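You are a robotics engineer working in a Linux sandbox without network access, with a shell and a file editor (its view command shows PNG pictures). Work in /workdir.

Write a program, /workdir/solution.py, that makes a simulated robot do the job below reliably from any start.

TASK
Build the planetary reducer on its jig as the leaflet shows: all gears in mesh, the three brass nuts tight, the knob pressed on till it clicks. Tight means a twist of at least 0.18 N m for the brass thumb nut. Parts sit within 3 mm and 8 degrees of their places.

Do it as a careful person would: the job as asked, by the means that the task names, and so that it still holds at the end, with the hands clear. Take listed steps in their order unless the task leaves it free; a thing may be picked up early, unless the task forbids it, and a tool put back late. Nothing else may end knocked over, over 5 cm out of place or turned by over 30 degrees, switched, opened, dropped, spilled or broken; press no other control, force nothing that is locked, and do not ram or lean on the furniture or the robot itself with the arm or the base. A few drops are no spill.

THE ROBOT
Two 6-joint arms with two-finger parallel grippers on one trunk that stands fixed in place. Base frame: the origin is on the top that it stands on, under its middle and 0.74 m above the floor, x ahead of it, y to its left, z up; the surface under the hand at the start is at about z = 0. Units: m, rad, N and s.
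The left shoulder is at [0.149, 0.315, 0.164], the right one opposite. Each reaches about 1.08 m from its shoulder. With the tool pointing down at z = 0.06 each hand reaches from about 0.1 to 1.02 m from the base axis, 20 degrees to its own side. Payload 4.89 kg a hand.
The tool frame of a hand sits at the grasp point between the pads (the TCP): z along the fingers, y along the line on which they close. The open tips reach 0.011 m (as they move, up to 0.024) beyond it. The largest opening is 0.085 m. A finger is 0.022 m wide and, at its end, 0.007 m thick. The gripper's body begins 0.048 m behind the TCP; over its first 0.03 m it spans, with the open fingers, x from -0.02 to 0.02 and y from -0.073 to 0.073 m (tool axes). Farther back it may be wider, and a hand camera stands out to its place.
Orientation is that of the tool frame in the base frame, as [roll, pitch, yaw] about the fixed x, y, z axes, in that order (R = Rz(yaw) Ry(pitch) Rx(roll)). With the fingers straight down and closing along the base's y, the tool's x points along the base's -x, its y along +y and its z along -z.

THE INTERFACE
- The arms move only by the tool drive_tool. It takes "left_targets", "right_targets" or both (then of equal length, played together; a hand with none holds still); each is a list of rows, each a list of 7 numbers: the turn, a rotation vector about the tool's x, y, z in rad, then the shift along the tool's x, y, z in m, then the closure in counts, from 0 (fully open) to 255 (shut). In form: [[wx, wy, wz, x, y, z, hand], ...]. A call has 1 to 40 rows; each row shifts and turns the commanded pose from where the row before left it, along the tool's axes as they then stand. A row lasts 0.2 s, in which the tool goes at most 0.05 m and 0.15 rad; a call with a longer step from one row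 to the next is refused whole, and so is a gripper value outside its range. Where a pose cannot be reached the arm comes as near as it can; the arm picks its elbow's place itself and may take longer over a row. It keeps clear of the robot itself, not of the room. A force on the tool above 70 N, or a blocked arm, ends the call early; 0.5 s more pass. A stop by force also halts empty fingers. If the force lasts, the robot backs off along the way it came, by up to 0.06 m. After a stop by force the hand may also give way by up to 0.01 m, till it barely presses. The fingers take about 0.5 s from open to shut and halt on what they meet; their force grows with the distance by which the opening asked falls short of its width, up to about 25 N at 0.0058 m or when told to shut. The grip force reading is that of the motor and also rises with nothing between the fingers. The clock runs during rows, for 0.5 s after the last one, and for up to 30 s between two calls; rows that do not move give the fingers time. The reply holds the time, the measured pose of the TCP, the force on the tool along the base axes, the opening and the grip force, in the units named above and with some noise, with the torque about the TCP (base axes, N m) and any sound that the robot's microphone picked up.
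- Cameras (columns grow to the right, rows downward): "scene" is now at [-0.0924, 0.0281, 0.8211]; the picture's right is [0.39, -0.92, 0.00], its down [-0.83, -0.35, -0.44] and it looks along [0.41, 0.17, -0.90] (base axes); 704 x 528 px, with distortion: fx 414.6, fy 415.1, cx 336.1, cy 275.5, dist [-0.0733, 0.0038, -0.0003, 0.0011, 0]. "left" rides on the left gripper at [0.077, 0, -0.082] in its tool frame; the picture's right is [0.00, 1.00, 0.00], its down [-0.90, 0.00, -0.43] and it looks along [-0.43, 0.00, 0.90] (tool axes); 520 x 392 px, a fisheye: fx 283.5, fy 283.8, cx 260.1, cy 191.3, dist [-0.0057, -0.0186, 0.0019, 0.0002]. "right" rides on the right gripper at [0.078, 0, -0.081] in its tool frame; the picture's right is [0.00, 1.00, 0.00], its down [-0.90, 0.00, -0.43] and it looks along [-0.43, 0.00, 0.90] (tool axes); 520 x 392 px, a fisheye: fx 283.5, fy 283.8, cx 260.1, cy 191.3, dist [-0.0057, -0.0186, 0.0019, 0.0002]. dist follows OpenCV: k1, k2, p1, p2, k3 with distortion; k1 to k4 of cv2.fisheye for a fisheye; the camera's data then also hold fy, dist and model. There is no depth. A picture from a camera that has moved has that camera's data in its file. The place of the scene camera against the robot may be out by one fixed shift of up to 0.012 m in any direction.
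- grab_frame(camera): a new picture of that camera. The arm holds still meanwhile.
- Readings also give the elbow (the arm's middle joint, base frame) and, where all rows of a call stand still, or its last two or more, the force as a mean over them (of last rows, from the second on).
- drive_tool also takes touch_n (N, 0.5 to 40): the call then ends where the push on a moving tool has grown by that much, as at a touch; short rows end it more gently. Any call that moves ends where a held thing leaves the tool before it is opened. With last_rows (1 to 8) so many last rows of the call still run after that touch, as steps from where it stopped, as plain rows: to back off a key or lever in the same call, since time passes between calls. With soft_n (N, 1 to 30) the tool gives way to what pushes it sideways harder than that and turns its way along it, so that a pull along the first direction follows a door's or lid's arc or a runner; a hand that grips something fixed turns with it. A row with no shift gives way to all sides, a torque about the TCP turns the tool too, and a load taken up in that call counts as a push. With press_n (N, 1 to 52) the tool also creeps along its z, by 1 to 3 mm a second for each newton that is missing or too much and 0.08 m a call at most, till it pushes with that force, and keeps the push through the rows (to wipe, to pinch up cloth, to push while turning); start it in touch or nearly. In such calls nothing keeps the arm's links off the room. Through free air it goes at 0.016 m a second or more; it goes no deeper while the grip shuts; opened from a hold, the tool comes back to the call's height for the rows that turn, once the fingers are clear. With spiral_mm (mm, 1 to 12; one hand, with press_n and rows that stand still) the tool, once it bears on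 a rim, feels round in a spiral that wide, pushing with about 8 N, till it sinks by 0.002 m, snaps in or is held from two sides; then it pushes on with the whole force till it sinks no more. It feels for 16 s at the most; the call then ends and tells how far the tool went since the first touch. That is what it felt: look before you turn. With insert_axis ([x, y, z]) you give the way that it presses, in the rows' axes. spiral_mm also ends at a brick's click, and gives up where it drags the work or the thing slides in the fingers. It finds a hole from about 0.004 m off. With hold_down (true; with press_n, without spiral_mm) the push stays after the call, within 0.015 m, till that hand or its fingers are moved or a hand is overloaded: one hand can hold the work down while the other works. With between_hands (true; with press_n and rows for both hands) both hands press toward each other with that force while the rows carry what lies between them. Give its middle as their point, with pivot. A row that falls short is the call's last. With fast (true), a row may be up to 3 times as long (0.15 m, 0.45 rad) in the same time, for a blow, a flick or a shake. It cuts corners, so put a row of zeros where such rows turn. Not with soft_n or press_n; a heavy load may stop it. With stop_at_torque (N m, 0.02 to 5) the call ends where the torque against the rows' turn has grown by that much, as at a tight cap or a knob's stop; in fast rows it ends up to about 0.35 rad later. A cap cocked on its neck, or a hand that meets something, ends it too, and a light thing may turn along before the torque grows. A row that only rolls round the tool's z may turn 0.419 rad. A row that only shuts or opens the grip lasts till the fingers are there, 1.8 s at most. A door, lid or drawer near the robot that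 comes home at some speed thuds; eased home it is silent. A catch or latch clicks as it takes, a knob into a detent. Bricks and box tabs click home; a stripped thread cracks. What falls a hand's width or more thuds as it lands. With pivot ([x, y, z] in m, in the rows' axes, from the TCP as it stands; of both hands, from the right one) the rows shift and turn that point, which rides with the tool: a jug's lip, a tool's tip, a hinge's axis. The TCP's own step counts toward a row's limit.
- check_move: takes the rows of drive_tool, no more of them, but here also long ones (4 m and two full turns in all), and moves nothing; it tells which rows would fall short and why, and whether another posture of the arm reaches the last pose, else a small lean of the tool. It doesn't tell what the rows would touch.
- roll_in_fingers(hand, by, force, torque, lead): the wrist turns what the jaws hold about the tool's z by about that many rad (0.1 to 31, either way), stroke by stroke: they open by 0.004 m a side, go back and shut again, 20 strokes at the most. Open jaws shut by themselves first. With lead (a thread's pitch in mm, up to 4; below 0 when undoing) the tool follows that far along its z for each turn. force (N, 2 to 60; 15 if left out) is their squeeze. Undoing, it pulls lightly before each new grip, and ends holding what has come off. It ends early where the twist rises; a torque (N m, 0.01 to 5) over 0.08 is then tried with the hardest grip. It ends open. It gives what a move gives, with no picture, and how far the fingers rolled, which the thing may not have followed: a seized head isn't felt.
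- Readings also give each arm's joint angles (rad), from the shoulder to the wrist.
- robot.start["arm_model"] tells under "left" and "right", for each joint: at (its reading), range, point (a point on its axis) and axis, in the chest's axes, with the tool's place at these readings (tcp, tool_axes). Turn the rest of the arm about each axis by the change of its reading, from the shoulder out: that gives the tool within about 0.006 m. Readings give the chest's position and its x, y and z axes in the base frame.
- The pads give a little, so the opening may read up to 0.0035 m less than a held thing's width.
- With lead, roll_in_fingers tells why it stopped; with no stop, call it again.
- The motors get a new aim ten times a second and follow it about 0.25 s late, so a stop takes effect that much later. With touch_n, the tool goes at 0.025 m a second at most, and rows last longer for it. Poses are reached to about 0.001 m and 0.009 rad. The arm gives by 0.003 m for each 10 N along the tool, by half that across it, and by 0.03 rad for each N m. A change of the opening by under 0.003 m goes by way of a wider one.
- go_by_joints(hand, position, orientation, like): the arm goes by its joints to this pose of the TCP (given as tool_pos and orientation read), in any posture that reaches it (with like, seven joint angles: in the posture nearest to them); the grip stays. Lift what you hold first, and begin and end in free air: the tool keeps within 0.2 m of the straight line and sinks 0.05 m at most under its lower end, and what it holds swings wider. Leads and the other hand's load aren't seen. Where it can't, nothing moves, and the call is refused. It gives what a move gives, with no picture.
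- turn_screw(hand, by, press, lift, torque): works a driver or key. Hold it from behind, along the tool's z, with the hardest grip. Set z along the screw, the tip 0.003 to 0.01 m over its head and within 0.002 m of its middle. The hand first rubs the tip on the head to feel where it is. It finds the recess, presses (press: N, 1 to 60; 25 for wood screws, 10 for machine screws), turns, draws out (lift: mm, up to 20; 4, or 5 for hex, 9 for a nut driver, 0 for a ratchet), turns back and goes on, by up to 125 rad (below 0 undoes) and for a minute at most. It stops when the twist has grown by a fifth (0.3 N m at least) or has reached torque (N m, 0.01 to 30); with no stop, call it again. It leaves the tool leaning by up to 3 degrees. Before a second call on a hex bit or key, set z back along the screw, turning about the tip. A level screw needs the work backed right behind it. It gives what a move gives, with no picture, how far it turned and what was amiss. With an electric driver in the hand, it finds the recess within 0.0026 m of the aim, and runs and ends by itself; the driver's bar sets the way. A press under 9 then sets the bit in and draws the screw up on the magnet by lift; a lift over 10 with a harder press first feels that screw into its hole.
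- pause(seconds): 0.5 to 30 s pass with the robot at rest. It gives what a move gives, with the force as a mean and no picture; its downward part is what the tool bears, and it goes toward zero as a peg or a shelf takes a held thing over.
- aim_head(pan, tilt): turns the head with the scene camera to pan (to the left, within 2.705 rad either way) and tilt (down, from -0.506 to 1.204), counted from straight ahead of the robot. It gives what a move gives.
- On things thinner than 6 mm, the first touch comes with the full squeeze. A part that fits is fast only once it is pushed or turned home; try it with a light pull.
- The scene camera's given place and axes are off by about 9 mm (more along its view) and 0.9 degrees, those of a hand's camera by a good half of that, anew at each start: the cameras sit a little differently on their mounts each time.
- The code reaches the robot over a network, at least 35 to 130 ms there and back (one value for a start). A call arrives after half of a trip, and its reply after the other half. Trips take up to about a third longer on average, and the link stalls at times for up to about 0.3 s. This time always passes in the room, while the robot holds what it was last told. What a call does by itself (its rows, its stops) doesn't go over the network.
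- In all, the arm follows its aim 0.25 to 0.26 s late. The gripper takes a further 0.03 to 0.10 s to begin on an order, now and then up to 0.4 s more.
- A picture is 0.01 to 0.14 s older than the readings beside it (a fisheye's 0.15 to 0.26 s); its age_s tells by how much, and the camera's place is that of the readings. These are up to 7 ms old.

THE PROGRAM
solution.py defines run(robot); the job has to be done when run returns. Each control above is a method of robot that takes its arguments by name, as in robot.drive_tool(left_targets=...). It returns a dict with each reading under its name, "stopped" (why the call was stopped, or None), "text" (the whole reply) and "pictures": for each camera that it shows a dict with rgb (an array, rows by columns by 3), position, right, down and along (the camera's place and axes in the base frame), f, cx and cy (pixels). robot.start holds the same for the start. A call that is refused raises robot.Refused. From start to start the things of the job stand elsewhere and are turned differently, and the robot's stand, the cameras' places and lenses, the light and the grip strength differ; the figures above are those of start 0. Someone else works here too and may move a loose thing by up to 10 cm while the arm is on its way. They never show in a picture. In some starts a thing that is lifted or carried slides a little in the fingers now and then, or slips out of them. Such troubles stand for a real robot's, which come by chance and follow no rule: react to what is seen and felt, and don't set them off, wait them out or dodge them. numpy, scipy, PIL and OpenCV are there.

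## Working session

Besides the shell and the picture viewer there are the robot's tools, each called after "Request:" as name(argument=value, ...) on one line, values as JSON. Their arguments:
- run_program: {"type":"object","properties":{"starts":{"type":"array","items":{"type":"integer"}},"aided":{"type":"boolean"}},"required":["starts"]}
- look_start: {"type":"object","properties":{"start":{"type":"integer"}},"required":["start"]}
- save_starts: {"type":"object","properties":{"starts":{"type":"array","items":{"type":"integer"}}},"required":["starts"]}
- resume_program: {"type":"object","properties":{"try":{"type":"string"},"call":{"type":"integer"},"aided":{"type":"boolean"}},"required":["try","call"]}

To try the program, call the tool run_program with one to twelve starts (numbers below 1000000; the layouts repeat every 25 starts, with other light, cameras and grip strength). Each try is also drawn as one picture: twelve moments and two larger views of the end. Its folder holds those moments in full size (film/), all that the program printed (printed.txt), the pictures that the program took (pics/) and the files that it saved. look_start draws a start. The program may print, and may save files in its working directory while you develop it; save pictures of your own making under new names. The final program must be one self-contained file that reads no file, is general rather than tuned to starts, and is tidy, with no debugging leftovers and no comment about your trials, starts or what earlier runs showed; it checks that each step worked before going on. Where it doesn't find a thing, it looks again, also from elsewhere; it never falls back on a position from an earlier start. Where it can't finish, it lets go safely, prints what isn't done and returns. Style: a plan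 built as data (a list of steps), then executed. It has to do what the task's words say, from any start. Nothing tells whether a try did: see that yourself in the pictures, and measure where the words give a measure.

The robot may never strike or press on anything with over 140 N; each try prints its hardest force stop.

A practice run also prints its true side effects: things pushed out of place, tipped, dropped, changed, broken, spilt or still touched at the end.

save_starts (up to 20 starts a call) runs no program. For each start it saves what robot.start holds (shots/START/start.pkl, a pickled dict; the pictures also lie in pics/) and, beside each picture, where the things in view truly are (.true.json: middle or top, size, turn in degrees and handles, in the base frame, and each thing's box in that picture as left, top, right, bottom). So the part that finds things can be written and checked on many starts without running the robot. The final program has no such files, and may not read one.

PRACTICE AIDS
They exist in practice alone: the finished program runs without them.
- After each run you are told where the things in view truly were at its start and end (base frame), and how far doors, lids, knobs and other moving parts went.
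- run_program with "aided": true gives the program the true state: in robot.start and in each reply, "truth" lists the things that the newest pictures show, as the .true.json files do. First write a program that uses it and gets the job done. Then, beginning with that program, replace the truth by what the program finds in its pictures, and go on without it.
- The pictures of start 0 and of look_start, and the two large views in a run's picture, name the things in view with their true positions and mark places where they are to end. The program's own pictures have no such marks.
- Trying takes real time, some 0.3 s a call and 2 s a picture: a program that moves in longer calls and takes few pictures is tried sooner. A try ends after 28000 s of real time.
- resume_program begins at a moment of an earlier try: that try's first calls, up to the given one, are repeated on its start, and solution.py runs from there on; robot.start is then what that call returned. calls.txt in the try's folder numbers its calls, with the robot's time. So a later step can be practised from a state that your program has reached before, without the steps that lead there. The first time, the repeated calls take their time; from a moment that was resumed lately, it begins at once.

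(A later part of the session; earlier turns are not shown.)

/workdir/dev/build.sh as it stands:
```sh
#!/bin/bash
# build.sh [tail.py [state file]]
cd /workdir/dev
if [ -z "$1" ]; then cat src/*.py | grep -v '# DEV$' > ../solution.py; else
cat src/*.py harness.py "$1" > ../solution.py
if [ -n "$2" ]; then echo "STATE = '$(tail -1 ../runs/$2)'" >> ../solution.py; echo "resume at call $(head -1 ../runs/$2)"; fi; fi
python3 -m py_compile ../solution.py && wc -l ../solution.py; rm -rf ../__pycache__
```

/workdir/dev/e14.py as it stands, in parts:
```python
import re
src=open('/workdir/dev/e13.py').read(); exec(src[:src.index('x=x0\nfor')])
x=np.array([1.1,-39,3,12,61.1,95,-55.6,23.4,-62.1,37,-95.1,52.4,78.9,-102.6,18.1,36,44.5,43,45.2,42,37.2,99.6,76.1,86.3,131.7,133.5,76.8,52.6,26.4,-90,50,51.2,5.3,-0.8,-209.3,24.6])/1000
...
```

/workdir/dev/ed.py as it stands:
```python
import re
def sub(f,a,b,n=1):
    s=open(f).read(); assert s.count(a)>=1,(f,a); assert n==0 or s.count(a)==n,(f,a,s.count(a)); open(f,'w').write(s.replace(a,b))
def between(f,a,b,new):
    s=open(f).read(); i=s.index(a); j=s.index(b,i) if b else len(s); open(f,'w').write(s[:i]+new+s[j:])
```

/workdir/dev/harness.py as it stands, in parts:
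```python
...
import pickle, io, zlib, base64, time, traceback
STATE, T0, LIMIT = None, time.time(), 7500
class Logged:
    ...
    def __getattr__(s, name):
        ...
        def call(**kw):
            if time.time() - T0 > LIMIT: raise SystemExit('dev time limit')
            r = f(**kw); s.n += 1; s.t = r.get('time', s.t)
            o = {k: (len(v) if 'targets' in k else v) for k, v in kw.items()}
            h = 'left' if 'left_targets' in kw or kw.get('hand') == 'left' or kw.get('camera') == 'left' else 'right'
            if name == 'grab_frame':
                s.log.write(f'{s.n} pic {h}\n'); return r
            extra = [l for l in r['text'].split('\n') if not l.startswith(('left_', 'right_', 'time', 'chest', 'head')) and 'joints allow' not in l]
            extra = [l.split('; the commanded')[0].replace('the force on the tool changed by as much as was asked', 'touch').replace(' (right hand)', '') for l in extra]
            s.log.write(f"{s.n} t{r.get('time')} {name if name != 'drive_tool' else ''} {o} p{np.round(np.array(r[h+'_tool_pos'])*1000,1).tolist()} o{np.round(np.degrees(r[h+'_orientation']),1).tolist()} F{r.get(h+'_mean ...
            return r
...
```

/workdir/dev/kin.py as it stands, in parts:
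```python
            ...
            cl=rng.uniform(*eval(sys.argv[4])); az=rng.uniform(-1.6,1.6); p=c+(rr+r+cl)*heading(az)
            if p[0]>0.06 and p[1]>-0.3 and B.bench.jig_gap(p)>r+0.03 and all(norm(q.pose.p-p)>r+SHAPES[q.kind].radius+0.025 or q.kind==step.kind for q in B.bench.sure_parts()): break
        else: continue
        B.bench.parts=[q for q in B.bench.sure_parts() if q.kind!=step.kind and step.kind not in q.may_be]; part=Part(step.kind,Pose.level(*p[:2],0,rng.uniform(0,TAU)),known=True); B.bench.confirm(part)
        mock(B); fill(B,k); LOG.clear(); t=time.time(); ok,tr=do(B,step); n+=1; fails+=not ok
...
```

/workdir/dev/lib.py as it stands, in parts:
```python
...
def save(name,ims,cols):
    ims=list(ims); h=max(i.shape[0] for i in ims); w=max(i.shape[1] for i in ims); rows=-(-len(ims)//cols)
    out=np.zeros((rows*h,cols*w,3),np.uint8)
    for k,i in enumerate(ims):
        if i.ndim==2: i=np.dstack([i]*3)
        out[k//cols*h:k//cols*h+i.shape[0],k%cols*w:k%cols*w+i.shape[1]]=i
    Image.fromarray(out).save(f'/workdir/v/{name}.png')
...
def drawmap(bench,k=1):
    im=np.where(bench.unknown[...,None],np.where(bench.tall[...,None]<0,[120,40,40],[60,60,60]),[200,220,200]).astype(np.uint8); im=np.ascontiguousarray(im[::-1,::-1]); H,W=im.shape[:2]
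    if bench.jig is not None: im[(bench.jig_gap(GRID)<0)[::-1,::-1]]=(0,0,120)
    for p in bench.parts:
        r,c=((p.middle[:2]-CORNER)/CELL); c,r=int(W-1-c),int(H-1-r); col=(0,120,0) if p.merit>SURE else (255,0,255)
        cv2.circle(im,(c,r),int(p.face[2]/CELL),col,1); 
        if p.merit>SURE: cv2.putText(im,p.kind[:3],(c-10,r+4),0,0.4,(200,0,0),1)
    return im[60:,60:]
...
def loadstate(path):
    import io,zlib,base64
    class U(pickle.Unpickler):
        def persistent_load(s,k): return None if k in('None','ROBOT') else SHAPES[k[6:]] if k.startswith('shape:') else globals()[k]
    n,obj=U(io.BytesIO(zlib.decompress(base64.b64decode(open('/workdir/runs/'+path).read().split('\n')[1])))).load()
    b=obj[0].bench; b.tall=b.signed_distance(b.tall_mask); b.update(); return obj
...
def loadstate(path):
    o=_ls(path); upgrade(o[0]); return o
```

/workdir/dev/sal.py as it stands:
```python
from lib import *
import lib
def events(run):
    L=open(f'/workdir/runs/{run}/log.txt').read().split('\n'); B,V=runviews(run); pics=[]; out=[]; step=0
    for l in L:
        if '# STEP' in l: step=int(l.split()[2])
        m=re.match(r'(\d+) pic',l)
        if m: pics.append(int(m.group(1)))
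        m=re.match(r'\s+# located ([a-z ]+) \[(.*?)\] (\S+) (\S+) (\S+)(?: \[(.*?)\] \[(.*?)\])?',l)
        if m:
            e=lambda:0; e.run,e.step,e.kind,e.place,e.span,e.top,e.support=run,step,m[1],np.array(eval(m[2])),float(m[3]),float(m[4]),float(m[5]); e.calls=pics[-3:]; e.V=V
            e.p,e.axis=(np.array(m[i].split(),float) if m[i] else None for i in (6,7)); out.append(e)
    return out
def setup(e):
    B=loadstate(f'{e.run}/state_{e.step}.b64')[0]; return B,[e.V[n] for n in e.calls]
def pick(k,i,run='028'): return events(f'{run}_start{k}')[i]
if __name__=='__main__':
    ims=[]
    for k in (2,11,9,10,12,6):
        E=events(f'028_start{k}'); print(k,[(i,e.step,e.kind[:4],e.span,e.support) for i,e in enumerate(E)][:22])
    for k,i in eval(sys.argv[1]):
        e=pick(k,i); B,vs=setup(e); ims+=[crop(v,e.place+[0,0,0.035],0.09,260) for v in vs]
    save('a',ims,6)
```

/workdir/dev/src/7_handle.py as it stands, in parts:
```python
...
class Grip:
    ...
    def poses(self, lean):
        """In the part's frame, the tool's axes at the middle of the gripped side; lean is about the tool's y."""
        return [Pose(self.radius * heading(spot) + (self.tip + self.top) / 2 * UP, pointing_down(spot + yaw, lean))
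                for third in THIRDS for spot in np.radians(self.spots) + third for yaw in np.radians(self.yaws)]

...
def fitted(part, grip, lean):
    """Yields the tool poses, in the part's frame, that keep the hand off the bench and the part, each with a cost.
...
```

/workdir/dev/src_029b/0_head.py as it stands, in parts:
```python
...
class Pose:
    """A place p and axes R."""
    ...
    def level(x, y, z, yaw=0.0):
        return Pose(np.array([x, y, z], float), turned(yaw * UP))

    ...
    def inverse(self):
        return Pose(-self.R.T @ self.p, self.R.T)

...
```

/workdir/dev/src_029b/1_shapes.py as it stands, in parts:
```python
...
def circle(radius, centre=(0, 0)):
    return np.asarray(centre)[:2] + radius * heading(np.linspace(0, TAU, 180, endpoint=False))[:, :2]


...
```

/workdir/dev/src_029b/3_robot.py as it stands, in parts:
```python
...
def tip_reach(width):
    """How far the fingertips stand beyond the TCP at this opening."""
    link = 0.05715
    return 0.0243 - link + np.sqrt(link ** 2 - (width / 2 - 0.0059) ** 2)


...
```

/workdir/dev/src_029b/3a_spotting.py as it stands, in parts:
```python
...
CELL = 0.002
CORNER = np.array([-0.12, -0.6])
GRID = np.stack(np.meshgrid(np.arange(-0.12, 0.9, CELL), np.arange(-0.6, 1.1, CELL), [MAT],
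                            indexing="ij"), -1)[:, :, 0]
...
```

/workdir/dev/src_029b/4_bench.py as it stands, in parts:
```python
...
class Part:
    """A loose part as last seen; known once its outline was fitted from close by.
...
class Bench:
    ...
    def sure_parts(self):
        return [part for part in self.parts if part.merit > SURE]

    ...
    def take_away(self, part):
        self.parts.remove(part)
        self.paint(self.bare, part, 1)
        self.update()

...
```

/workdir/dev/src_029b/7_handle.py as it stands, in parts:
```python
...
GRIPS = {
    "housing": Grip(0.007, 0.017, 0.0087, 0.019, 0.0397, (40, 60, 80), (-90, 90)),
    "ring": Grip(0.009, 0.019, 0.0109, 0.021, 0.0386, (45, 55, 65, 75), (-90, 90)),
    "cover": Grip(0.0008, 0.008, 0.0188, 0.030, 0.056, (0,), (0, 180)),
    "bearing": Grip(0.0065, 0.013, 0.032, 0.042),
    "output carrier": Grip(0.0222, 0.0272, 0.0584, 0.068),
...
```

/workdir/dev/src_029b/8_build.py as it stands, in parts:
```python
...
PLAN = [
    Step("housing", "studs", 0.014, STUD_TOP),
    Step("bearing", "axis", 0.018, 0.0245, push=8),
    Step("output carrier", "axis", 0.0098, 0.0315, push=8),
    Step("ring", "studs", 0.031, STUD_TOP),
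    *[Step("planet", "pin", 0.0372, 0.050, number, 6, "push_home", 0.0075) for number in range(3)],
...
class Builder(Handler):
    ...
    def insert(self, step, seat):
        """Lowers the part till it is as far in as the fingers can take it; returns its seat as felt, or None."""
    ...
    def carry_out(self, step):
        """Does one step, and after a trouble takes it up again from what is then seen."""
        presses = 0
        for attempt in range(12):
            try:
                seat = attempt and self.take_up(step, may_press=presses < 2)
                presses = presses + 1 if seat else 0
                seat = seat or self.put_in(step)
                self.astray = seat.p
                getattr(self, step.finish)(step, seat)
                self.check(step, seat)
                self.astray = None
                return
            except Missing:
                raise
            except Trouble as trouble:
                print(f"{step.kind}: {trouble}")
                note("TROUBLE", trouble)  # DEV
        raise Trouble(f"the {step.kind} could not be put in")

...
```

View /workdir/v/a.png

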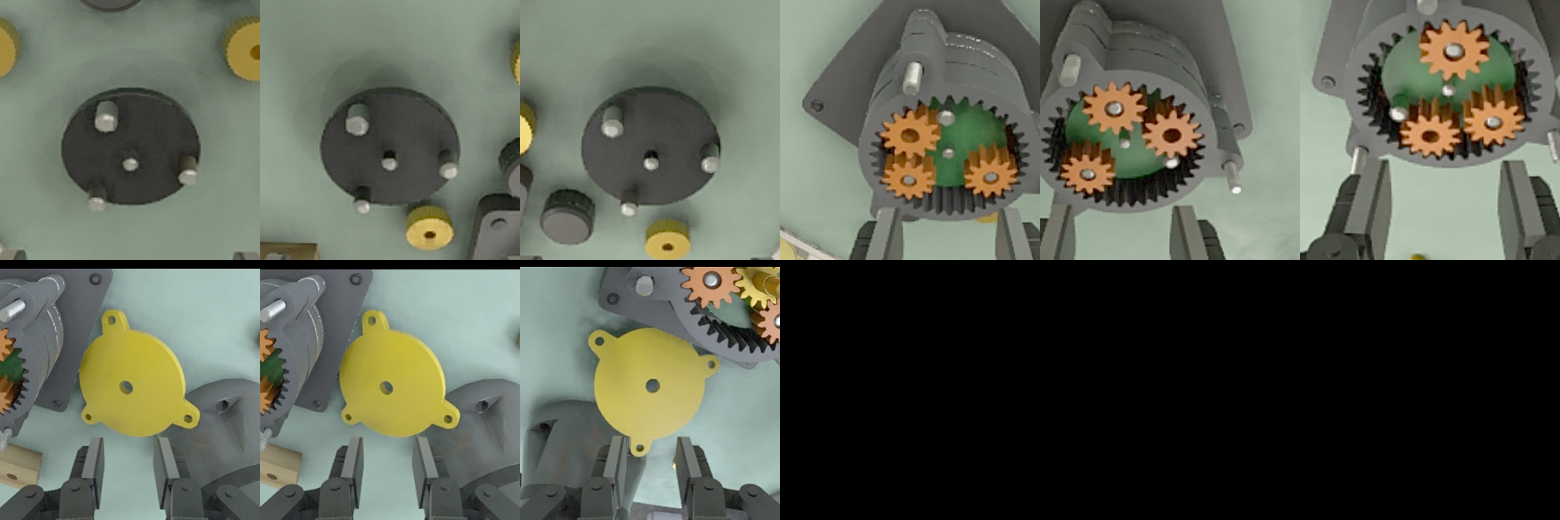

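```bash
cd /workdir; python3 - <<'EOF'
import sys; sys.path.insert(0,'/workdir/dev')
from ed import *
sub('dev/kin.py',"        B.bench.parts=[q for q in B.bench.sure_parts() if q.kind!=step.kind and step.kind not in q.may_be]; part=","        [B.bench.take_away(q) for q in B.bench.sure_parts() if step.kind in q.may_be]; B.bench.parts=B.bench.sure_parts(); part=")
sub('dev/kin.py',"p[0]>0.06 and p[1]>-0.3 and","p[0]>0.06 and -0.42<p[1]-B.bench.jig.p[1]<0.3 and")
sub('dev/kin.py',"radius+0.025 or q.kind==step.kind","radius+0.03 or step.kind in q.may_be")
EOF
(timeout 560 dev/py kin.py rand 11 45 "(0.018,0.035)" > /tmp/a.txt 2>&1 &) ; timeout 560 dev/py kin.py rand 12 45 "(0.018,0.035)" 2>&1 | tail -30; sleep 15; tail -30 /tmp/a.txt
```

```text
BAD 10 planet L c23 az54 [0.126 0.51 ] [] ['neither hand can take the planet'] 16s
BAD 10 knob L c30 az27 [0.168 0.475] [] ['neither hand can take the knob'] 11s
OK  4 ring L c19 az23 [0.193 0.477] [('l', 14)] [] 78s
45 fails 2 423s
OK  5 sun L c25 az56 [0.123 0.515] [('l', 46)] [] 27s
45 fails 0 357s
```

```bash
cd /workdir; cat > dev/v2.py <<'EOF'
from kin import *
ims=[]
for k in (10,5,4,12):
    B=loadstate(f'027_start{k}/state_0.b64')[0]; im=drawmap(B.bench).copy(); H,W=GRID.shape[:2]
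    for p in ([0.126,0.51],[0.168,0.475],B.left.chain.base[:2],B.right.chain.base[:2]):
        r,c=(np.array(p)-CORNER)/CELL; cv2.circle(im,(int(W-1-c)-60,int(H-1-r)-60),3,(255,0,0),-1)
    ims.append(im); print(k,B.bench.jig.p,B.bench.walls)
save('a',ims,2)
EOF
dev/py v2.py
```

```text
10 [0.29336835 0.27981523 0.        ] [0.716 0.844]
5 [0.29279471 0.37960004 0.        ] [0.706      0.88430639]
4 [0.2933424  0.17954037 0.        ] [0.716 0.77 ]
12 [0.29342836 0.1797332  0.        ] [0.71  0.766]
```

View /workdir/v/a.png

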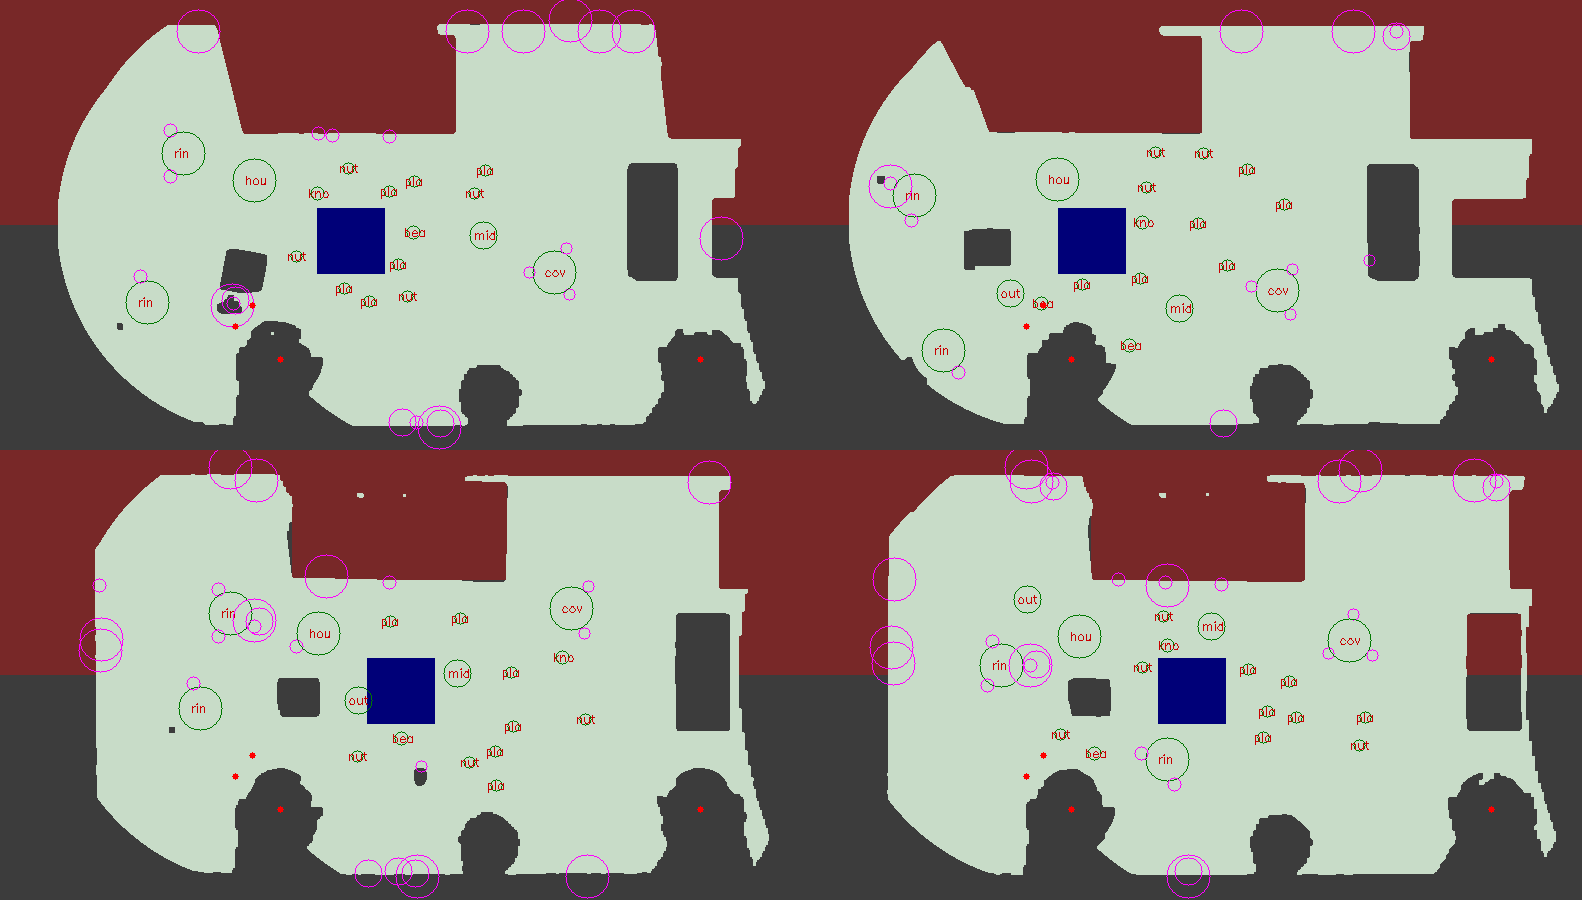

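```bash
cd /workdir; cat dev/t_nut.py; for k in 36 35 31; do grep checkpoint runs/029_start$k/log.txt | tail -1; done; grep -h checkpoint runs/027_start{0,3,4}/log.txt | grep "checkpoint 17"; grep -h "roll_in" runs/029_start36/log.txt | sed 's/  */ /g' | cut -c1-420 | head -3
```

```text
def dev_end(B):
    a=B.right
    for step in PLAN[14:17]:
        grip=GRIPS['nut']; held=grip.poses()[0].inverse(); _,seat=B.best_seat(a,'nut',held,B.seats(step)); goal=seat@held.inverse()
        a.set_opening(grip.clear); a.go(goal.shifted(0.03*UP),[goal],B.bench.jig); a.settle(goal); a.set_opening(0); a.rest(3); y0=a.at.yaw; t0=a.torque[2]
        for k in range(5):
            a.play([a.aim.spun(-0.009)]*3,**STEADY); note('twist',step.number,np.degrees(wrap(a.at.yaw-y0)),a.torque[2]-t0)
            if abs(a.torque[2]-t0)>0.2: break
        a.set_opening(grip.clear); a.rise(0.03)
    step=PLAN[17]; grip=GRIPS['knob']; held=grip.poses()[0].inverse(); _,seat=B.best_seat(a,'knob',held,B.seats(step)); goal=seat@held.inverse()
    if int(B.bench.jig.p[0]*1000)%2==0:
        a.set_opening(grip.clear); a.go(goal.shifted(0.03*UP),[goal],B.bench.jig); a.settle(goal); a.set_opening(0); a.rest(3)
        t=a.move(a.aim.shifted(0.004*UP),step=0.0005,touch_n=3); note('pull',t,(a.at.p[2]-goal.p[2])*1000,a.force)
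        a.set_opening(grip.clear); a.rise(0.03)
   # checkpoint 17 real 4015 cpu 435
   # checkpoint 16 real 2413 cpu 185
   # checkpoint 15 real 2696 cpu 269
   # checkpoint 17 real 3307
   # checkpoint 17 real 4573
   # checkpoint 17 real 3003
819 t1998.5 roll_in_fingers {hand: right by: 31.0 lead: 1.0 torque: 0.27} p[345.3 280.0 112.5] o[-179.3 0.1 85.4] F[0.01 -0.05 0.0] T[0.0 -0.01 -0.06] w0.0393 fingers rolled: 18.151 / strokes: 7
820 t2067.5 roll_in_fingers {hand: right by: 31.0 lead: 1.0 torque: 0.27} p[345.2 280.4 110.3] o[-179.5 -0.5 85.3] F[-0.08 0.17 0.15] T[-0.03 -0.02 0.02] w0.038 fingers rolled: 18.85 / strokes: 7
821 t2089.4 roll_in_fingers {hand: right by: 31.0 lead: 1.0 torque: 0.27} p[345.1 279.6 110.8] o[179.5 -0.4 -143.6] F[-0.23 -0.08 -0.03] T[0.0 0.01 0.01] w0.038 fingers rolled: 1.518 / strokes: 3 / stopped: the twist at the wrist rose to the torque asked for
```

```bash
cd /workdir; python3 - <<'EOF'
import sys; sys.path.insert(0,'/workdir/dev')
from ed import *
between('dev/t_nut.py',"    step=PLAN[17]",None,"")
sub('dev/t_nut.py',"held=grip.poses()[0].inverse()","held=next(fitted(Part('nut',Pose.level(0,0,0)),grip,0))[0].inverse()")
sub('dev/t_nut.py',"for k in range(5)","for k in range(8)")
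sub('dev/src/8_build.py',"for attempt in range(12)","for attempt in range(15)")
sub('dev/harness.py',"time.time(), 7500","time.time(), 9500")
EOF
cat > dev/v3.py <<'EOF'
from lib import *
for k,g in GRIPS.items():
    f=list(fitted(Part(k,Pose.level(0,0,0)),g,0)); print(k,len(f),(f[0][0].p[2]-tip_reach(g.width)).round(5),g.tip,f[0][1])
EOF
dev/py v3.py; dev/build.sh t_nut.py
```

```text
housing 18 0.007 0.007 0.0
ring 24 0.009 0.009 0.0
cover 6 0.0008 0.0008 0.0
bearing 24 0.0065 0.0065 0.0
output carrier 24 0.0222 0.0222 0.0
middle carrier 24 0.014 0.014 0.0
planet 12 0.007 0.007 0.0
sun 24 0.0145 0.0145 0.0
nut 24 0.007 0.007 0.0
knob 24 0.004 0.004 0.0
2370 ../solution.py
```

Request:
run_program(starts=[52,55,58,59])

```text
start 52: the program crashed; ended at 118 s after 38 calls; force stops 0; side effects: none; picture: runs/031_start52/film.png
truly, at the start (base frame, m): bearing housing middle [0.434, 0.154, 0.009], turned -99.0 degrees; ball bearing middle [0.31, -0.096, 0.007], turned -154.0 degrees; output carrier middle [0.156, 0.307, 0.019], turned 70.0 degrees; middle carrier middle [0.174, 0.057, 0.015], turned -33.0 degrees; sun gear middle [0.262, -0.029, 0.017], turned -62.0 degrees; reducer cover middle [0.508, -0.255, 0.004], turned 109.0 degrees; ring gear middle [0.472, 0.458, 0.01], turned -36.0 degrees; planet gear middle [0.154, 0.156, 0.006], turned 135.0 degrees; planet gear middle [0.326, -0.256, 0.006], turned -141.0 degrees; planet gear middle [0.119, -0.16, 0.006], turned -11.0 degrees; ring gear middle [0.202, 0.443, 0.01], turned 40.0 degrees; planet gear middle [0.437, 0.039, 0.006], turned -138.0 degrees; planet gear middle [0.203, -0.148, 0.006], turned -63.0 degrees; planet gear middle [0.155, -0.035, 0.006], turned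 36.0 degrees; input knob middle [0.071, -0.06, 0.009], turned 91.0 degrees; brass thumb nut middle [0.39, -0.086, 0.008], turned 22.0 degrees
truly, at the end (base frame, m): bearing housing middle [0.434, 0.154, 0.009], turned -99.0 degrees; ball bearing middle [0.31, -0.096, 0.007], turned -154.0 degrees; output carrier middle [0.156, 0.307, 0.019], turned 70.0 degrees; middle carrier middle [0.174, 0.057, 0.015], turned -33.0 degrees; sun gear middle [0.262, -0.029, 0.017], turned -62.0 degrees; reducer cover middle [0.508, -0.255, 0.004], turned 109.0 degrees; ring gear middle [0.472, 0.458, 0.01], turned -36.0 degrees; planet gear middle [0.154, 0.156, 0.006], turned 135.0 degrees; planet gear middle [0.119, -0.16, 0.006], turned -11.0 degrees; ring gear middle [0.202, 0.443, 0.01], turned 40.0 degrees; planet gear middle [0.437, 0.039, 0.006], turned -138.0 degrees; planet gear middle [0.203, -0.148, 0.006], turned -63.0 degrees; planet gear middle [0.155, -0.035, 0.006], turned 36.0 degrees; input knob middle [0.071, -0.06, 0.009], turned 91.0 degrees; brass thumb nut middle [0.39, -0.086, 0.008], turned 22.0 degrees; brass thumb nut middle [0.287, 0.17, 0.008], turned 44.0 degrees
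Traceback (most recent call last):
  File "solution.py", line 2304, in run
    builder.carry_out(to_do[0])
    ~~~~~~~~~~~~~~~~~^^^^^^^^^^
  File "solution.py", line 2267, in carry_out
    seat = seat or self.put_in(step)
                   ~~~~~~~~~~~^^^^^^
  File "solution.py", line 2096, in put_in
    self.fetch(step)
    ~~~~~~~~~~^^^^^^
  File "solution.py", line 2029, in fetch
    if self.pick(self.right, part, best):
       ~~~~~~~~~^^^^^^^^^^^^^^^^^^^^^^^^
  File "solution.py", line 1784, in pick
    arm.ask_guard([grasp, grasp.shifted(LIFT * UP)])
    ~~~~~~~~~~~~~^^^^^^^^^^^^^^^^^^^^^^^^^^^^^^^^^^^
  File "solution.py", line 1340, in ask_guard
    verdict = self.robot.check_move(**{f"{self.name}_targets": self.rows(poses)})["text"]
              ~~~~~~~~~~~~~~~~~~~~~^^^^^^^^^^^^^^^^^^^^^^^^^^^^^^^^^^^^^^^^^^^^^^
  File "solution.py", line 2334, in call
    s.log.write(f"{s.n} t{r.get('time')} {name if name != 'drive_tool' else ''} {o} p{np.round(np.array(r[h+'_tool_pos'])*1000,1).tolist()} o{np.round(np.degrees(r[h+'_orientation']),1).tolist()} F{r.get(h+'_mean force', r[h+'_wrist_force'])} T{r[h+'_wrist_torque']} w{r[h+'_grip_width']} {' / '.join(extra)}\n".replace('_targets', '').replace("'", '').replace(', ', ' ')); s.log.flush()
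                                                                                                        ~^^^^^^^^^^^^^^^
KeyError: 'right_tool_pos'

start 55: the program crashed; ended at 133 s after 41 calls; force stops 0; side effects: none; picture: runs/031_start55/film.png
truly, at the start (base frame, m): bearing housing middle [0.412, 0.452, 0.009], turned 65.0 degrees; ball bearing middle [0.17, 0.478, 0.007], turned 87.0 degrees; output carrier middle [0.189, 0.541, 0.019], turned -179.0 degrees; middle carrier middle [0.16, 0.205, 0.015], turned 69.0 degrees; sun gear middle [0.405, 0.271, 0.017], turned -35.0 degrees; reducer cover middle [0.188, 0.005, 0.004], turned 112.0 degrees; ring gear middle [0.392, 0.749, 0.01], turned -33.0 degrees; planet gear middle [0.246, 0.109, 0.006], turned 92.0 degrees; planet gear middle [0.37, -0.006, 0.006], turned 85.0 degrees; planet gear middle [0.44, 0.069, 0.006], turned -129.0 degrees; ring gear middle [0.071, 0.688, 0.01], turned 5.0 degrees; planet gear middle [0.22, 0.281, 0.006], turned -11.0 degrees; planet gear middle [0.21, 0.398, 0.006], turned -11.0 degrees; planet gear middle [0.332, 0.165, 0.006], turned 12.0 degrees; input knob middle [0.334, 0.276, 0.009], turned 116.0 degrees; brass thumb nut middle [0.089, 0.301, 0.008], turned 162.0 degrees
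truly, at the end (base frame, m): bearing housing middle [0.412, 0.452, 0.009], turned 65.0 degrees; ball bearing middle [0.17, 0.478, 0.007], turned 87.0 degrees; output carrier middle [0.189, 0.541, 0.019], turned -179.0 degrees; middle carrier middle [0.16, 0.205, 0.015], turned 69.0 degrees; sun gear middle [0.405, 0.271, 0.017], turned -35.0 degrees; reducer cover middle [0.188, 0.005, 0.004], turned 112.0 degrees; ring gear middle [0.392, 0.749, 0.01], turned -33.0 degrees; planet gear middle [0.246, 0.109, 0.006], turned 92.0 degrees; planet gear middle [0.37, -0.006, 0.006], turned 85.0 degrees; planet gear middle [0.44, 0.069, 0.006], turned -129.0 degrees; ring gear middle [0.071, 0.688, 0.01], turned 5.0 degrees; planet gear middle [0.22, 0.281, 0.006], turned -11.0 degrees; planet gear middle [0.21, 0.398, 0.006], turned -11.0 degrees; planet gear middle [0.332, 0.165, 0.006], turned 12.0 degrees; input knob middle [0.334, 0.276, 0.009], turned 116.0 degrees; brass thumb nut middle [0.089, 0.301, 0.008], turned 162.0 degrees
Traceback (most recent call last):
  File "solution.py", line 2304, in run
    builder.carry_out(to_do[0])
    ~~~~~~~~~~~~~~~~~^^^^^^^^^^
  File "solution.py", line 2267, in carry_out
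    seat = seat or self.put_in(step)
                   ~~~~~~~~~~~^^^^^^
  File "solution.py", line 2096, in put_in
    self.fetch(step)
    ~~~~~~~~~~^^^^^^
  File "solution.py", line 2029, in fetch
    if self.pick(self.right, part, best):
       ~~~~~~~~~^^^^^^^^^^^^^^^^^^^^^^^^
  File "solution.py", line 1784, in pick
    arm.ask_guard([grasp, grasp.shifted(LIFT * UP)])
    ~~~~~~~~~~~~~^^^^^^^^^^^^^^^^^^^^^^^^^^^^^^^^^^^
  File "solution.py", line 1340, in ask_guard
    verdict = self.robot.check_move(**{f"{self.name}_targets": self.rows(poses)})["text"]
              ~~~~~~~~~~~~~~~~~~~~~^^^^^^^^^^^^^^^^^^^^^^^^^^^^^^^^^^^^^^^^^^^^^^
  File "solution.py", line 2334, in call
    s.log.write(f"{s.n} t{r.get('time')} {name if name != 'drive_tool' else ''} {o} p{np.round(np.array(r[h+'_tool_pos'])*1000,1).tolist()} o{np.round(np.degrees(r[h+'_orientation']),1).tolist()} F{r.get(h+'_mean force', r[h+'_wrist_force'])} T{r[h+'_wrist_torque']} w{r[h+'_grip_width']} {' / '.join(extra)}\n".replace('_targets', '').replace("'", '').replace(', ', ' ')); s.log.flush()
                                                                                                        ~^^^^^^^^^^^^^^^
KeyError: 'right_tool_pos'

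start 58: the program crashed; ended at 124 s after 40 calls; force stops 0; side effects: none; picture: runs/031_start58/film.png
truly, at the start (base frame, m): bearing housing middle [0.41, 0.377, 0.009], turned -93.0 degrees; ball bearing middle [0.405, 0.527, 0.007], turned -57.0 degrees; output carrier middle [0.132, 0.288, 0.019], turned -47.0 degrees; middle carrier middle [0.443, 0.116, 0.015], turned 52.0 degrees; sun gear middle [0.13, 0.049, 0.017], turned 43.0 degrees; reducer cover middle [0.445, -0.03, 0.004], turned -95.0 degrees; ring gear middle [0.471, 0.657, 0.01], turned 127.0 degrees; planet gear middle [0.242, 0.167, 0.006], turned -159.0 degrees; planet gear middle [0.235, 0.111, 0.006], turned 6.0 degrees; planet gear middle [0.422, -0.126, 0.006], turned -172.0 degrees; ring gear middle [0.16, 0.726, 0.01], turned 62.0 degrees; planet gear middle [0.21, -0.097, 0.006], turned -152.0 degrees; planet gear middle [0.224, 0.064, 0.006], turned -113.0 degrees; planet gear middle [0.125, 0.19, 0.006], turned -134.0 degrees; input knob middle [0.299, -0.005, 0.009], turned 34.0 degrees; brass thumb nut middle [0.132, 0.506, 0.008], turned 63.0 degrees
truly, at the end (base frame, m): bearing housing middle [0.41, 0.377, 0.009], turned -93.0 degrees; ball bearing middle [0.405, 0.527, 0.007], turned -57.0 degrees; output carrier middle [0.132, 0.288, 0.019], turned -47.0 degrees; middle carrier middle [0.443, 0.116, 0.015], turned 52.0 degrees; sun gear middle [0.13, 0.049, 0.017], turned 43.0 degrees; reducer cover middle [0.445, -0.03, 0.004], turned -95.0 degrees; ring gear middle [0.471, 0.657, 0.01], turned 127.0 degrees; planet gear middle [0.242, 0.167, 0.006], turned -159.0 degrees; planet gear middle [0.235, 0.111, 0.006], turned 6.0 degrees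; planet gear middle [0.422, -0.126, 0.006], turned -172.0 degrees; ring gear middle [0.16, 0.726, 0.01], turned 62.0 degrees; planet gear middle [0.21, -0.097, 0.006], turned -152.0 degrees; planet gear middle [0.224, 0.064, 0.006], turned -113.0 degrees; planet gear middle [0.125, 0.19, 0.006], turned -134.0 degrees; input knob middle [0.299, -0.005, 0.009], turned 34.0 degrees; brass thumb nut middle [0.207, 0.404, 0.008], turned 144.0 degrees
Traceback (most recent call last):
  File "solution.py", line 2304, in run
    builder.carry_out(to_do[0])
    ~~~~~~~~~~~~~~~~~^^^^^^^^^^
  File "solution.py", line 2267, in carry_out
    seat = seat or self.put_in(step)
                   ~~~~~~~~~~~^^^^^^
  File "solution.py", line 2096, in put_in
    self.fetch(step)
    ~~~~~~~~~~^^^^^^
  File "solution.py", line 2029, in fetch
    if self.pick(self.right, part, best):
       ~~~~~~~~~^^^^^^^^^^^^^^^^^^^^^^^^
  File "solution.py", line 1784, in pick
    arm.ask_guard([grasp, grasp.shifted(LIFT * UP)])
    ~~~~~~~~~~~~~^^^^^^^^^^^^^^^^^^^^^^^^^^^^^^^^^^^
  File "solution.py", line 1340, in ask_guard
    verdict = self.robot.check_move(**{f"{self.name}_targets": self.rows(poses)})["text"]
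              ~~~~~~~~~~~~~~~~~~~~~^^^^^^^^^^^^^^^^^^^^^^^^^^^^^^^^^^^^^^^^^^^^^^
  File "solution.py", line 2334, in call
    s.log.write(f"{s.n} t{r.get('time')} {name if name != 'drive_tool' else ''} {o} p{np.round(np.array(r[h+'_tool_pos'])*1000,1).tolist()} o{np.round(np.degrees(r[h+'_orientation']),1).tolist()} F{r.get(h+'_mean force', r[h+'_wrist_force'])} T{r[h+'_wrist_torque']} w{r[h+'_grip_width']} {' / '.join(extra)}\n".replace('_targets', '').replace("'", '').replace(', ', ' ')); s.log.flush()
                                                                                                        ~^^^^^^^^^^^^^^^
KeyError: 'right_tool_pos'

start 59: the program crashed; ended at 123 s after 39 calls; force stops 0; side effects: none; picture: runs/031_start59/film.png
truly, at the start (base frame, m): bearing housing middle [0.432, 0.376, 0.009], turned -88.0 degrees; ball bearing middle [0.253, 0.014, 0.007], turned -46.0 degrees; output carrier middle [0.243, 0.365, 0.018], turned 75.0 degrees; middle carrier middle [0.334, 0.037, 0.015], turned -156.0 degrees; sun gear middle [0.263, 0.069, 0.017], turned -15.0 degrees; reducer cover middle [0.551, -0.135, 0.004], turned 135.0 degrees; ring gear middle [0.49, 0.571, 0.01], turned -29.0 degrees; planet gear middle [0.198, 0.188, 0.006], turned 17.0 degrees; planet gear middle [0.187, -0.011, 0.006], turned 77.0 degrees; planet gear middle [0.079, 0.022, 0.006], turned 90.0 degrees; ring gear middle [0.225, 0.505, 0.01], turned 49.0 degrees; planet gear middle [0.254, -0.206, 0.006], turned 1.0 degrees; planet gear middle [0.337, -0.085, 0.006], turned -138.0 degrees; planet gear middle [0.405, 0.027, 0.006], turned 14.0 degrees; input knob middle [0.224, 0.273, 0.009], turned 175.0 degrees; brass thumb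 nut middle [0.414, 0.156, 0.008], turned -9.0 degrees
truly, at the end (base frame, m): bearing housing middle [0.432, 0.376, 0.009], turned -88.0 degrees; ball bearing middle [0.253, 0.014, 0.007], turned -46.0 degrees; output carrier middle [0.243, 0.365, 0.018], turned 75.0 degrees; middle carrier middle [0.334, 0.037, 0.015], turned -156.0 degrees; sun gear middle [0.263, 0.069, 0.017], turned -15.0 degrees; reducer cover middle [0.551, -0.135, 0.004], turned 135.0 degrees; ring gear middle [0.49, 0.571, 0.01], turned -29.0 degrees; planet gear middle [0.198, 0.188, 0.006], turned 17.0 degrees; planet gear middle [0.187, -0.011, 0.006], turned 77.0 degrees; planet gear middle [0.079, 0.022, 0.006], turned 90.0 degrees; ring gear middle [0.225, 0.505, 0.01], turned 49.0 degrees; planet gear middle [0.254, -0.206, 0.006], turned 1.0 degrees; planet gear middle [0.337, -0.085, 0.006], turned -138.0 degrees; planet gear middle [0.405, 0.027, 0.006], turned 14.0 degrees; input knob middle [0.224, 0.273, 0.009], turned 175.0 degrees; brass thumb nut middle [0.414, 0.156, 0.008], turned -9.0 degrees
Traceback (most recent call last):
  File "solution.py", line 2304, in run
    builder.carry_out(to_do[0])
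    ~~~~~~~~~~~~~~~~~^^^^^^^^^^
  File "solution.py", line 2267, in carry_out
    seat = seat or self.put_in(step)
                   ~~~~~~~~~~~^^^^^^
  File "solution.py", line 2096, in put_in
    self.fetch(step)
    ~~~~~~~~~~^^^^^^
  File "solution.py", line 2029, in fetch
    if self.pick(self.right, part, best):
       ~~~~~~~~~^^^^^^^^^^^^^^^^^^^^^^^^
  File "solution.py", line 1784, in pick
    arm.ask_guard([grasp, grasp.shifted(LIFT * UP)])
    ~~~~~~~~~~~~~^^^^^^^^^^^^^^^^^^^^^^^^^^^^^^^^^^^
  File "solution.py", line 1340, in ask_guard
    verdict = self.robot.check_move(**{f"{self.name}_targets": self.rows(poses)})["text"]
              ~~~~~~~~~~~~~~~~~~~~~^^^^^^^^^^^^^^^^^^^^^^^^^^^^^^^^^^^^^^^^^^^^^^
  File "solution.py", line 2334, in call
    s.log.write(f"{s.n} t{r.get('time')} {name if name != 'drive_tool' else ''} {o} p{np.round(np.array(r[h+'_tool_pos'])*1000,1).tolist()} o{np.round(np.degrees(r[h+'_orientation']),1).tolist()} F{r.get(h+'_mean force', r[h+'_wrist_force'])} T{r[h+'_wrist_torque']} w{r[h+'_grip_width']} {' / '.join(extra)}\n".replace('_targets', '').replace("'", '').replace(', ', ' ')); s.log.flush()
                                                                                                        ~^^^^^^^^^^^^^^^
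KeyError: 'right_tool_pos'
```

```bash
cd /workdir; python3 - <<'EOF'
import sys; sys.path.insert(0,'/workdir/dev')
from ed import *
sub('dev/harness.py',"            extra = [l for l in r['text']","            if name == 'check_move':\n                s.log.write(f\"   # check {s.n} {h} {r['text'][:200]!r}\\n\"); return r\n            extra = [l for l in r['text']")
EOF
tail -3 runs/031_start52/calls.txt | cut -c1-200; dev/build.sh t_nut.py
```

```text
36 117.0 s drive_tool
37 117.0 s grab_frame
38 118.3 s check_move
2372 ../solution.py
```

Request:
run_program(starts=[77,80,83,84])

```text
start 77: the program ran to its end; ended at 1498 s after 597 calls; force stops 0; side effects: none; picture: runs/032_start77/film.png
truly, at the start (base frame, m): bearing housing middle [0.434, 0.154, 0.009], turned -99.0 degrees; ball bearing middle [0.31, -0.096, 0.007], turned -154.0 degrees; output carrier middle [0.156, 0.307, 0.019], turned 70.0 degrees; middle carrier middle [0.174, 0.057, 0.015], turned -33.0 degrees; sun gear middle [0.262, -0.029, 0.017], turned -62.0 degrees; reducer cover middle [0.508, -0.255, 0.004], turned 109.0 degrees; ring gear middle [0.472, 0.458, 0.01], turned -36.0 degrees; planet gear middle [0.154, 0.156, 0.006], turned 135.0 degrees; planet gear middle [0.326, -0.256, 0.006], turned -141.0 degrees; planet gear middle [0.119, -0.16, 0.006], turned -11.0 degrees; ring gear middle [0.202, 0.443, 0.01], turned 40.0 degrees; planet gear middle [0.437, 0.039, 0.006], turned -138.0 degrees; planet gear middle [0.203, -0.148, 0.006], turned -63.0 degrees; planet gear middle [0.155, -0.035, 0.006], turned 36.0 degrees; brass thumb nut middle [0.39, -0.086, 0.008], turned 22.0 degrees; brass thumb nut middle [0.287, 0.17, 0.008], turned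 44.0 degrees
truly, at the end (base frame, m): bearing housing middle [0.289, 0.086, 0.023], turned 30.0 degrees; reducer cover middle [0.289, 0.073, 0.073], turned 150.0 degrees; ring gear middle [0.301, 0.079, 0.059], turned -90.0 degrees; ring gear middle [0.301, 0.08, 0.04], turned -90.0 degrees; input knob middle [0.293, 0.08, 0.088], turned 29.0 degrees; brass thumb nut middle [0.267, 0.125, 0.084], turned -17.0 degrees; brass thumb nut middle [0.345, 0.08, 0.084], turned -35.0 degrees; brass thumb nut middle [0.267, 0.035, 0.084], turned -24.0 degrees
The reducer is built.

start 80: the program ran to its end; ended at 2229 s after 685 calls; force stops 0; side effects: none; picture: runs/032_start80/film.png
truly, at the start (base frame, m): bearing housing middle [0.412, 0.452, 0.009], turned 65.0 degrees; ball bearing middle [0.17, 0.478, 0.007], turned 87.0 degrees; output carrier middle [0.189, 0.541, 0.019], turned -179.0 degrees; middle carrier middle [0.16, 0.205, 0.015], turned 69.0 degrees; sun gear middle [0.405, 0.271, 0.017], turned -35.0 degrees; reducer cover middle [0.188, 0.005, 0.004], turned 112.0 degrees; ring gear middle [0.392, 0.749, 0.01], turned -33.0 degrees; planet gear middle [0.246, 0.109, 0.006], turned 92.0 degrees; planet gear middle [0.37, -0.006, 0.006], turned 85.0 degrees; planet gear middle [0.44, 0.069, 0.006], turned -129.0 degrees; ring gear middle [0.071, 0.688, 0.01], turned 5.0 degrees; planet gear middle [0.22, 0.281, 0.006], turned -11.0 degrees; planet gear middle [0.21, 0.398, 0.006], turned -11.0 degrees; planet gear middle [0.332, 0.165, 0.006], turned 12.0 degrees; input knob middle [0.334, 0.276, 0.009], turned 116.0 degrees; brass thumb nut middle [0.089, 0.301, 0.008], turned 162.0 degrees
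truly, at the end (base frame, m): bearing housing middle [0.289, 0.374, 0.023], turned 150.0 degrees; output carrier middle [0.293, 0.38, 0.029], turned -124.0 degrees; middle carrier middle [0.16, 0.205, 0.015], turned 69.0 degrees; sun gear middle [0.405, 0.271, 0.017], turned -35.0 degrees; reducer cover middle [0.188, 0.005, 0.004], turned 112.0 degrees; ring gear middle [0.555, 0.047, 0.01], turned -32.0 degrees; planet gear middle [0.246, 0.109, 0.006], turned 92.0 degrees; planet gear middle [0.37, -0.006, 0.006], turned 85.0 degrees; planet gear middle [0.44, 0.069, 0.006], turned -129.0 degrees; ring gear middle [0.289, 0.387, 0.041], turned 30.0 degrees; planet gear middle [0.317, 0.379, 0.043], turned -174.0 degrees; planet gear middle [0.3, 0.397, 0.043], turned 66.0 degrees; planet gear middle [0.332, 0.165, 0.006], turned 12.0 degrees; input knob middle [0.334, 0.276, 0.009], turned 116.0 degrees; brass thumb nut middle [0.089, 0.301, 0.008], turned 162.0 degrees; brass thumb nut middle [0.474, 0.249, 0.008], turned 60.0 degrees
bearing: the fingers have no room round the bearing
planet: the planet is no longer in the fingers
planet: the fingers have no room round the planet
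planet: the fingers missed the planet
planet: the fingers missed the planet
planet: the fingers missed the planet
planet: the fingers have no room round the planet
planet: the fingers have no room round the planet
planet: the fingers have no room round the planet
planet: the fingers missed the planet
planet: the fingers have no room round the planet
planet: neither hand can take the planet
planet: the fingers have no room round the planet
planet: the fingers have no room round the planet
planet: the fingers missed the planet
planet: the fingers have no room round the planet
Stopped: the planet could not be put in.  Not done: planet, planet, middle carrier, ring, planet, planet, planet, sun, cover, nut, nut, nut, knob.

start 83: the program crashed; ended at 1501 s after 654 calls; force stops 0; side effects: none; picture: runs/032_start83/film.png
truly, at the start (base frame, m): bearing housing middle [0.41, 0.377, 0.009], turned -93.0 degrees; ball bearing middle [0.405, 0.527, 0.007], turned -57.0 degrees; output carrier middle [0.132, 0.288, 0.019], turned -47.0 degrees; middle carrier middle [0.443, 0.116, 0.015], turned 52.0 degrees; sun gear middle [0.13, 0.049, 0.017], turned 43.0 degrees; reducer cover middle [0.445, -0.03, 0.004], turned -95.0 degrees; ring gear middle [0.471, 0.657, 0.01], turned 127.0 degrees; planet gear middle [0.242, 0.167, 0.006], turned -159.0 degrees; planet gear middle [0.235, 0.111, 0.006], turned 6.0 degrees; planet gear middle [0.422, -0.126, 0.006], turned -172.0 degrees; ring gear middle [0.16, 0.726, 0.01], turned 62.0 degrees; planet gear middle [0.21, -0.097, 0.006], turned -152.0 degrees; planet gear middle [0.224, 0.064, 0.006], turned -113.0 degrees; planet gear middle [0.125, 0.19, 0.006], turned -134.0 degrees; input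 knob middle [0.299, -0.005, 0.009], turned 34.0 degrees; brass thumb nut middle [0.132, 0.506, 0.008], turned 63.0 degrees
truly, at the end (base frame, m): bearing housing middle [0.289, 0.286, 0.023], turned 30.0 degrees; sun gear middle [0.293, 0.28, 0.072], turned 122.0 degrees; reducer cover middle [0.301, 0.28, 0.073], turned -90.0 degrees; ring gear middle [0.29, 0.273, 0.06], turned 150.0 degrees; ring gear middle [0.289, 0.273, 0.041], turned 150.0 degrees; input knob middle [0.299, -0.005, 0.009], turned 34.0 degrees; brass thumb nut middle [0.132, 0.506, 0.008], turned 63.0 degrees; brass thumb nut middle [0.345, 0.28, 0.084], turned 26.0 degrees; brass thumb nut middle [0.243, 0.004, 0.008], turned 64.0 degrees; parts block middle [0.283, 0.48, 0.015], turned -90.0 degrees
planet: the part slipped out of the fingers
planet: the part slipped out of the fingers
planet: the part slipped out of the fingers
Traceback (most recent call last):
  File "solution.py", line 2304, in run
    builder.carry_out(to_do[0])
    ~~~~~~~~~~~~~~~~~^^^^^^^^^^
  File "solution.py", line 2267, in carry_out
    seat = seat or self.put_in(step)
                   ~~~~~~~~~~~^^^^^^
  File "solution.py", line 2096, in put_in
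    self.fetch(step)
    ~~~~~~~~~~^^^^^^
  File "solution.py", line 2033, in fetch
    self.relay(part)
    ~~~~~~~~~~^^^^^^
  File "solution.py", line 1939, in relay
    self.pick(arm, part, hold)
    ~~~~~~~~~^^^^^^^^^^^^^^^^^
  File "solution.py", line 1778, in pick
    if not self.examine(part, arm.look()):
           ~~~~~~~~~~~~^^^^^^^^^^^^^^^^^^
  File "solution.py", line 1534, in examine
    self.bench.take_in(view)
    ~~~~~~~~~~~~~~~~~~^^^^^^
  File "solution.py", line 1027, in take_in
    plan.seen &= ~plan.outline(self.jig.p, 0.064, self.stack_top)
                  ~~~~~~~~~~~~^^^^^^^^^^^^^^^^^^^^^^^^^^^^^^^^^^^
  File "solution.py", line 886, in outline
    cv2.circle(mask, (int(16 * cell[1]), int(16 * cell[0])), int(16 * scale * radius / CELL), 1, -1, shift=4)
    ~~~~~~~~~~^^^^^^^^^^^^^^^^^^^^^^^^^^^^^^^^^^^^^^^^^^^^^^^^^^^^^^^^^^^^^^^^^^^^^^^^^^^^^^^^^^^^^^^^^^^^^^^
cv2.error: OpenCV(4.12.0) /io/opencv/modules/imgproc/src/drawing.cpp:1912: error: (-215:Assertion failed) radius >= 0 && thickness <= MAX_THICKNESS && 0 <= shift && shift <= XY_SHIFT in function 'circle'

start 84: the program ran to its end; ended at 1646 s after 672 calls; force stops 0; side effects: none; picture: runs/032_start84/film.png
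truly, at the start (base frame, m): bearing housing middle [0.432, 0.376, 0.009], turned -88.0 degrees; ball bearing middle [0.253, 0.014, 0.007], turned -46.0 degrees; output carrier middle [0.243, 0.365, 0.018], turned 75.0 degrees; middle carrier middle [0.334, 0.037, 0.015], turned -156.0 degrees; sun gear middle [0.263, 0.069, 0.017], turned -15.0 degrees; reducer cover middle [0.551, -0.135, 0.004], turned 135.0 degrees; ring gear middle [0.49, 0.571, 0.01], turned -29.0 degrees; planet gear middle [0.198, 0.188, 0.006], turned 17.0 degrees; planet gear middle [0.187, -0.011, 0.006], turned 77.0 degrees; planet gear middle [0.079, 0.022, 0.006], turned 90.0 degrees; ring gear middle [0.225, 0.505, 0.01], turned 49.0 degrees; planet gear middle [0.254, -0.206, 0.006], turned 1.0 degrees; planet gear middle [0.337, -0.085, 0.006], turned -138.0 degrees; planet gear middle [0.405, 0.027, 0.006], turned 14.0 degrees; input knob middle [0.224, 0.273, 0.009], turned 175.0 degrees; brass thumb nut middle [0.414, 0.156, 0.008], turned -9.0 degrees
truly, at the end (base frame, m): bearing housing middle [0.301, 0.179, 0.023], turned -90.0 degrees; output carrier middle [0.293, 0.18, 0.029], turned 0.0 degrees; middle carrier middle [0.293, 0.18, 0.052], turned 120.0 degrees; reducer cover middle [0.289, 0.173, 0.073], turned 150.0 degrees; ring gear middle [0.289, 0.186, 0.059], turned 30.0 degrees; planet gear middle [0.317, 0.18, 0.043], turned 61.0 degrees; ring gear middle [0.289, 0.187, 0.04], turned 30.0 degrees; planet gear middle [0.281, 0.2, 0.043], turned 91.0 degrees; input knob middle [0.293, 0.18, 0.088], turned -93.0 degrees; brass thumb nut middle [0.345, 0.18, 0.084], turned -32.0 degrees; brass thumb nut middle [0.267, 0.225, 0.084], turned -126.0 degrees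; brass thumb nut middle [0.267, 0.135, 0.084], turned 175.0 degrees
cover: the cover has slid in the fingers
The reducer is built.
```

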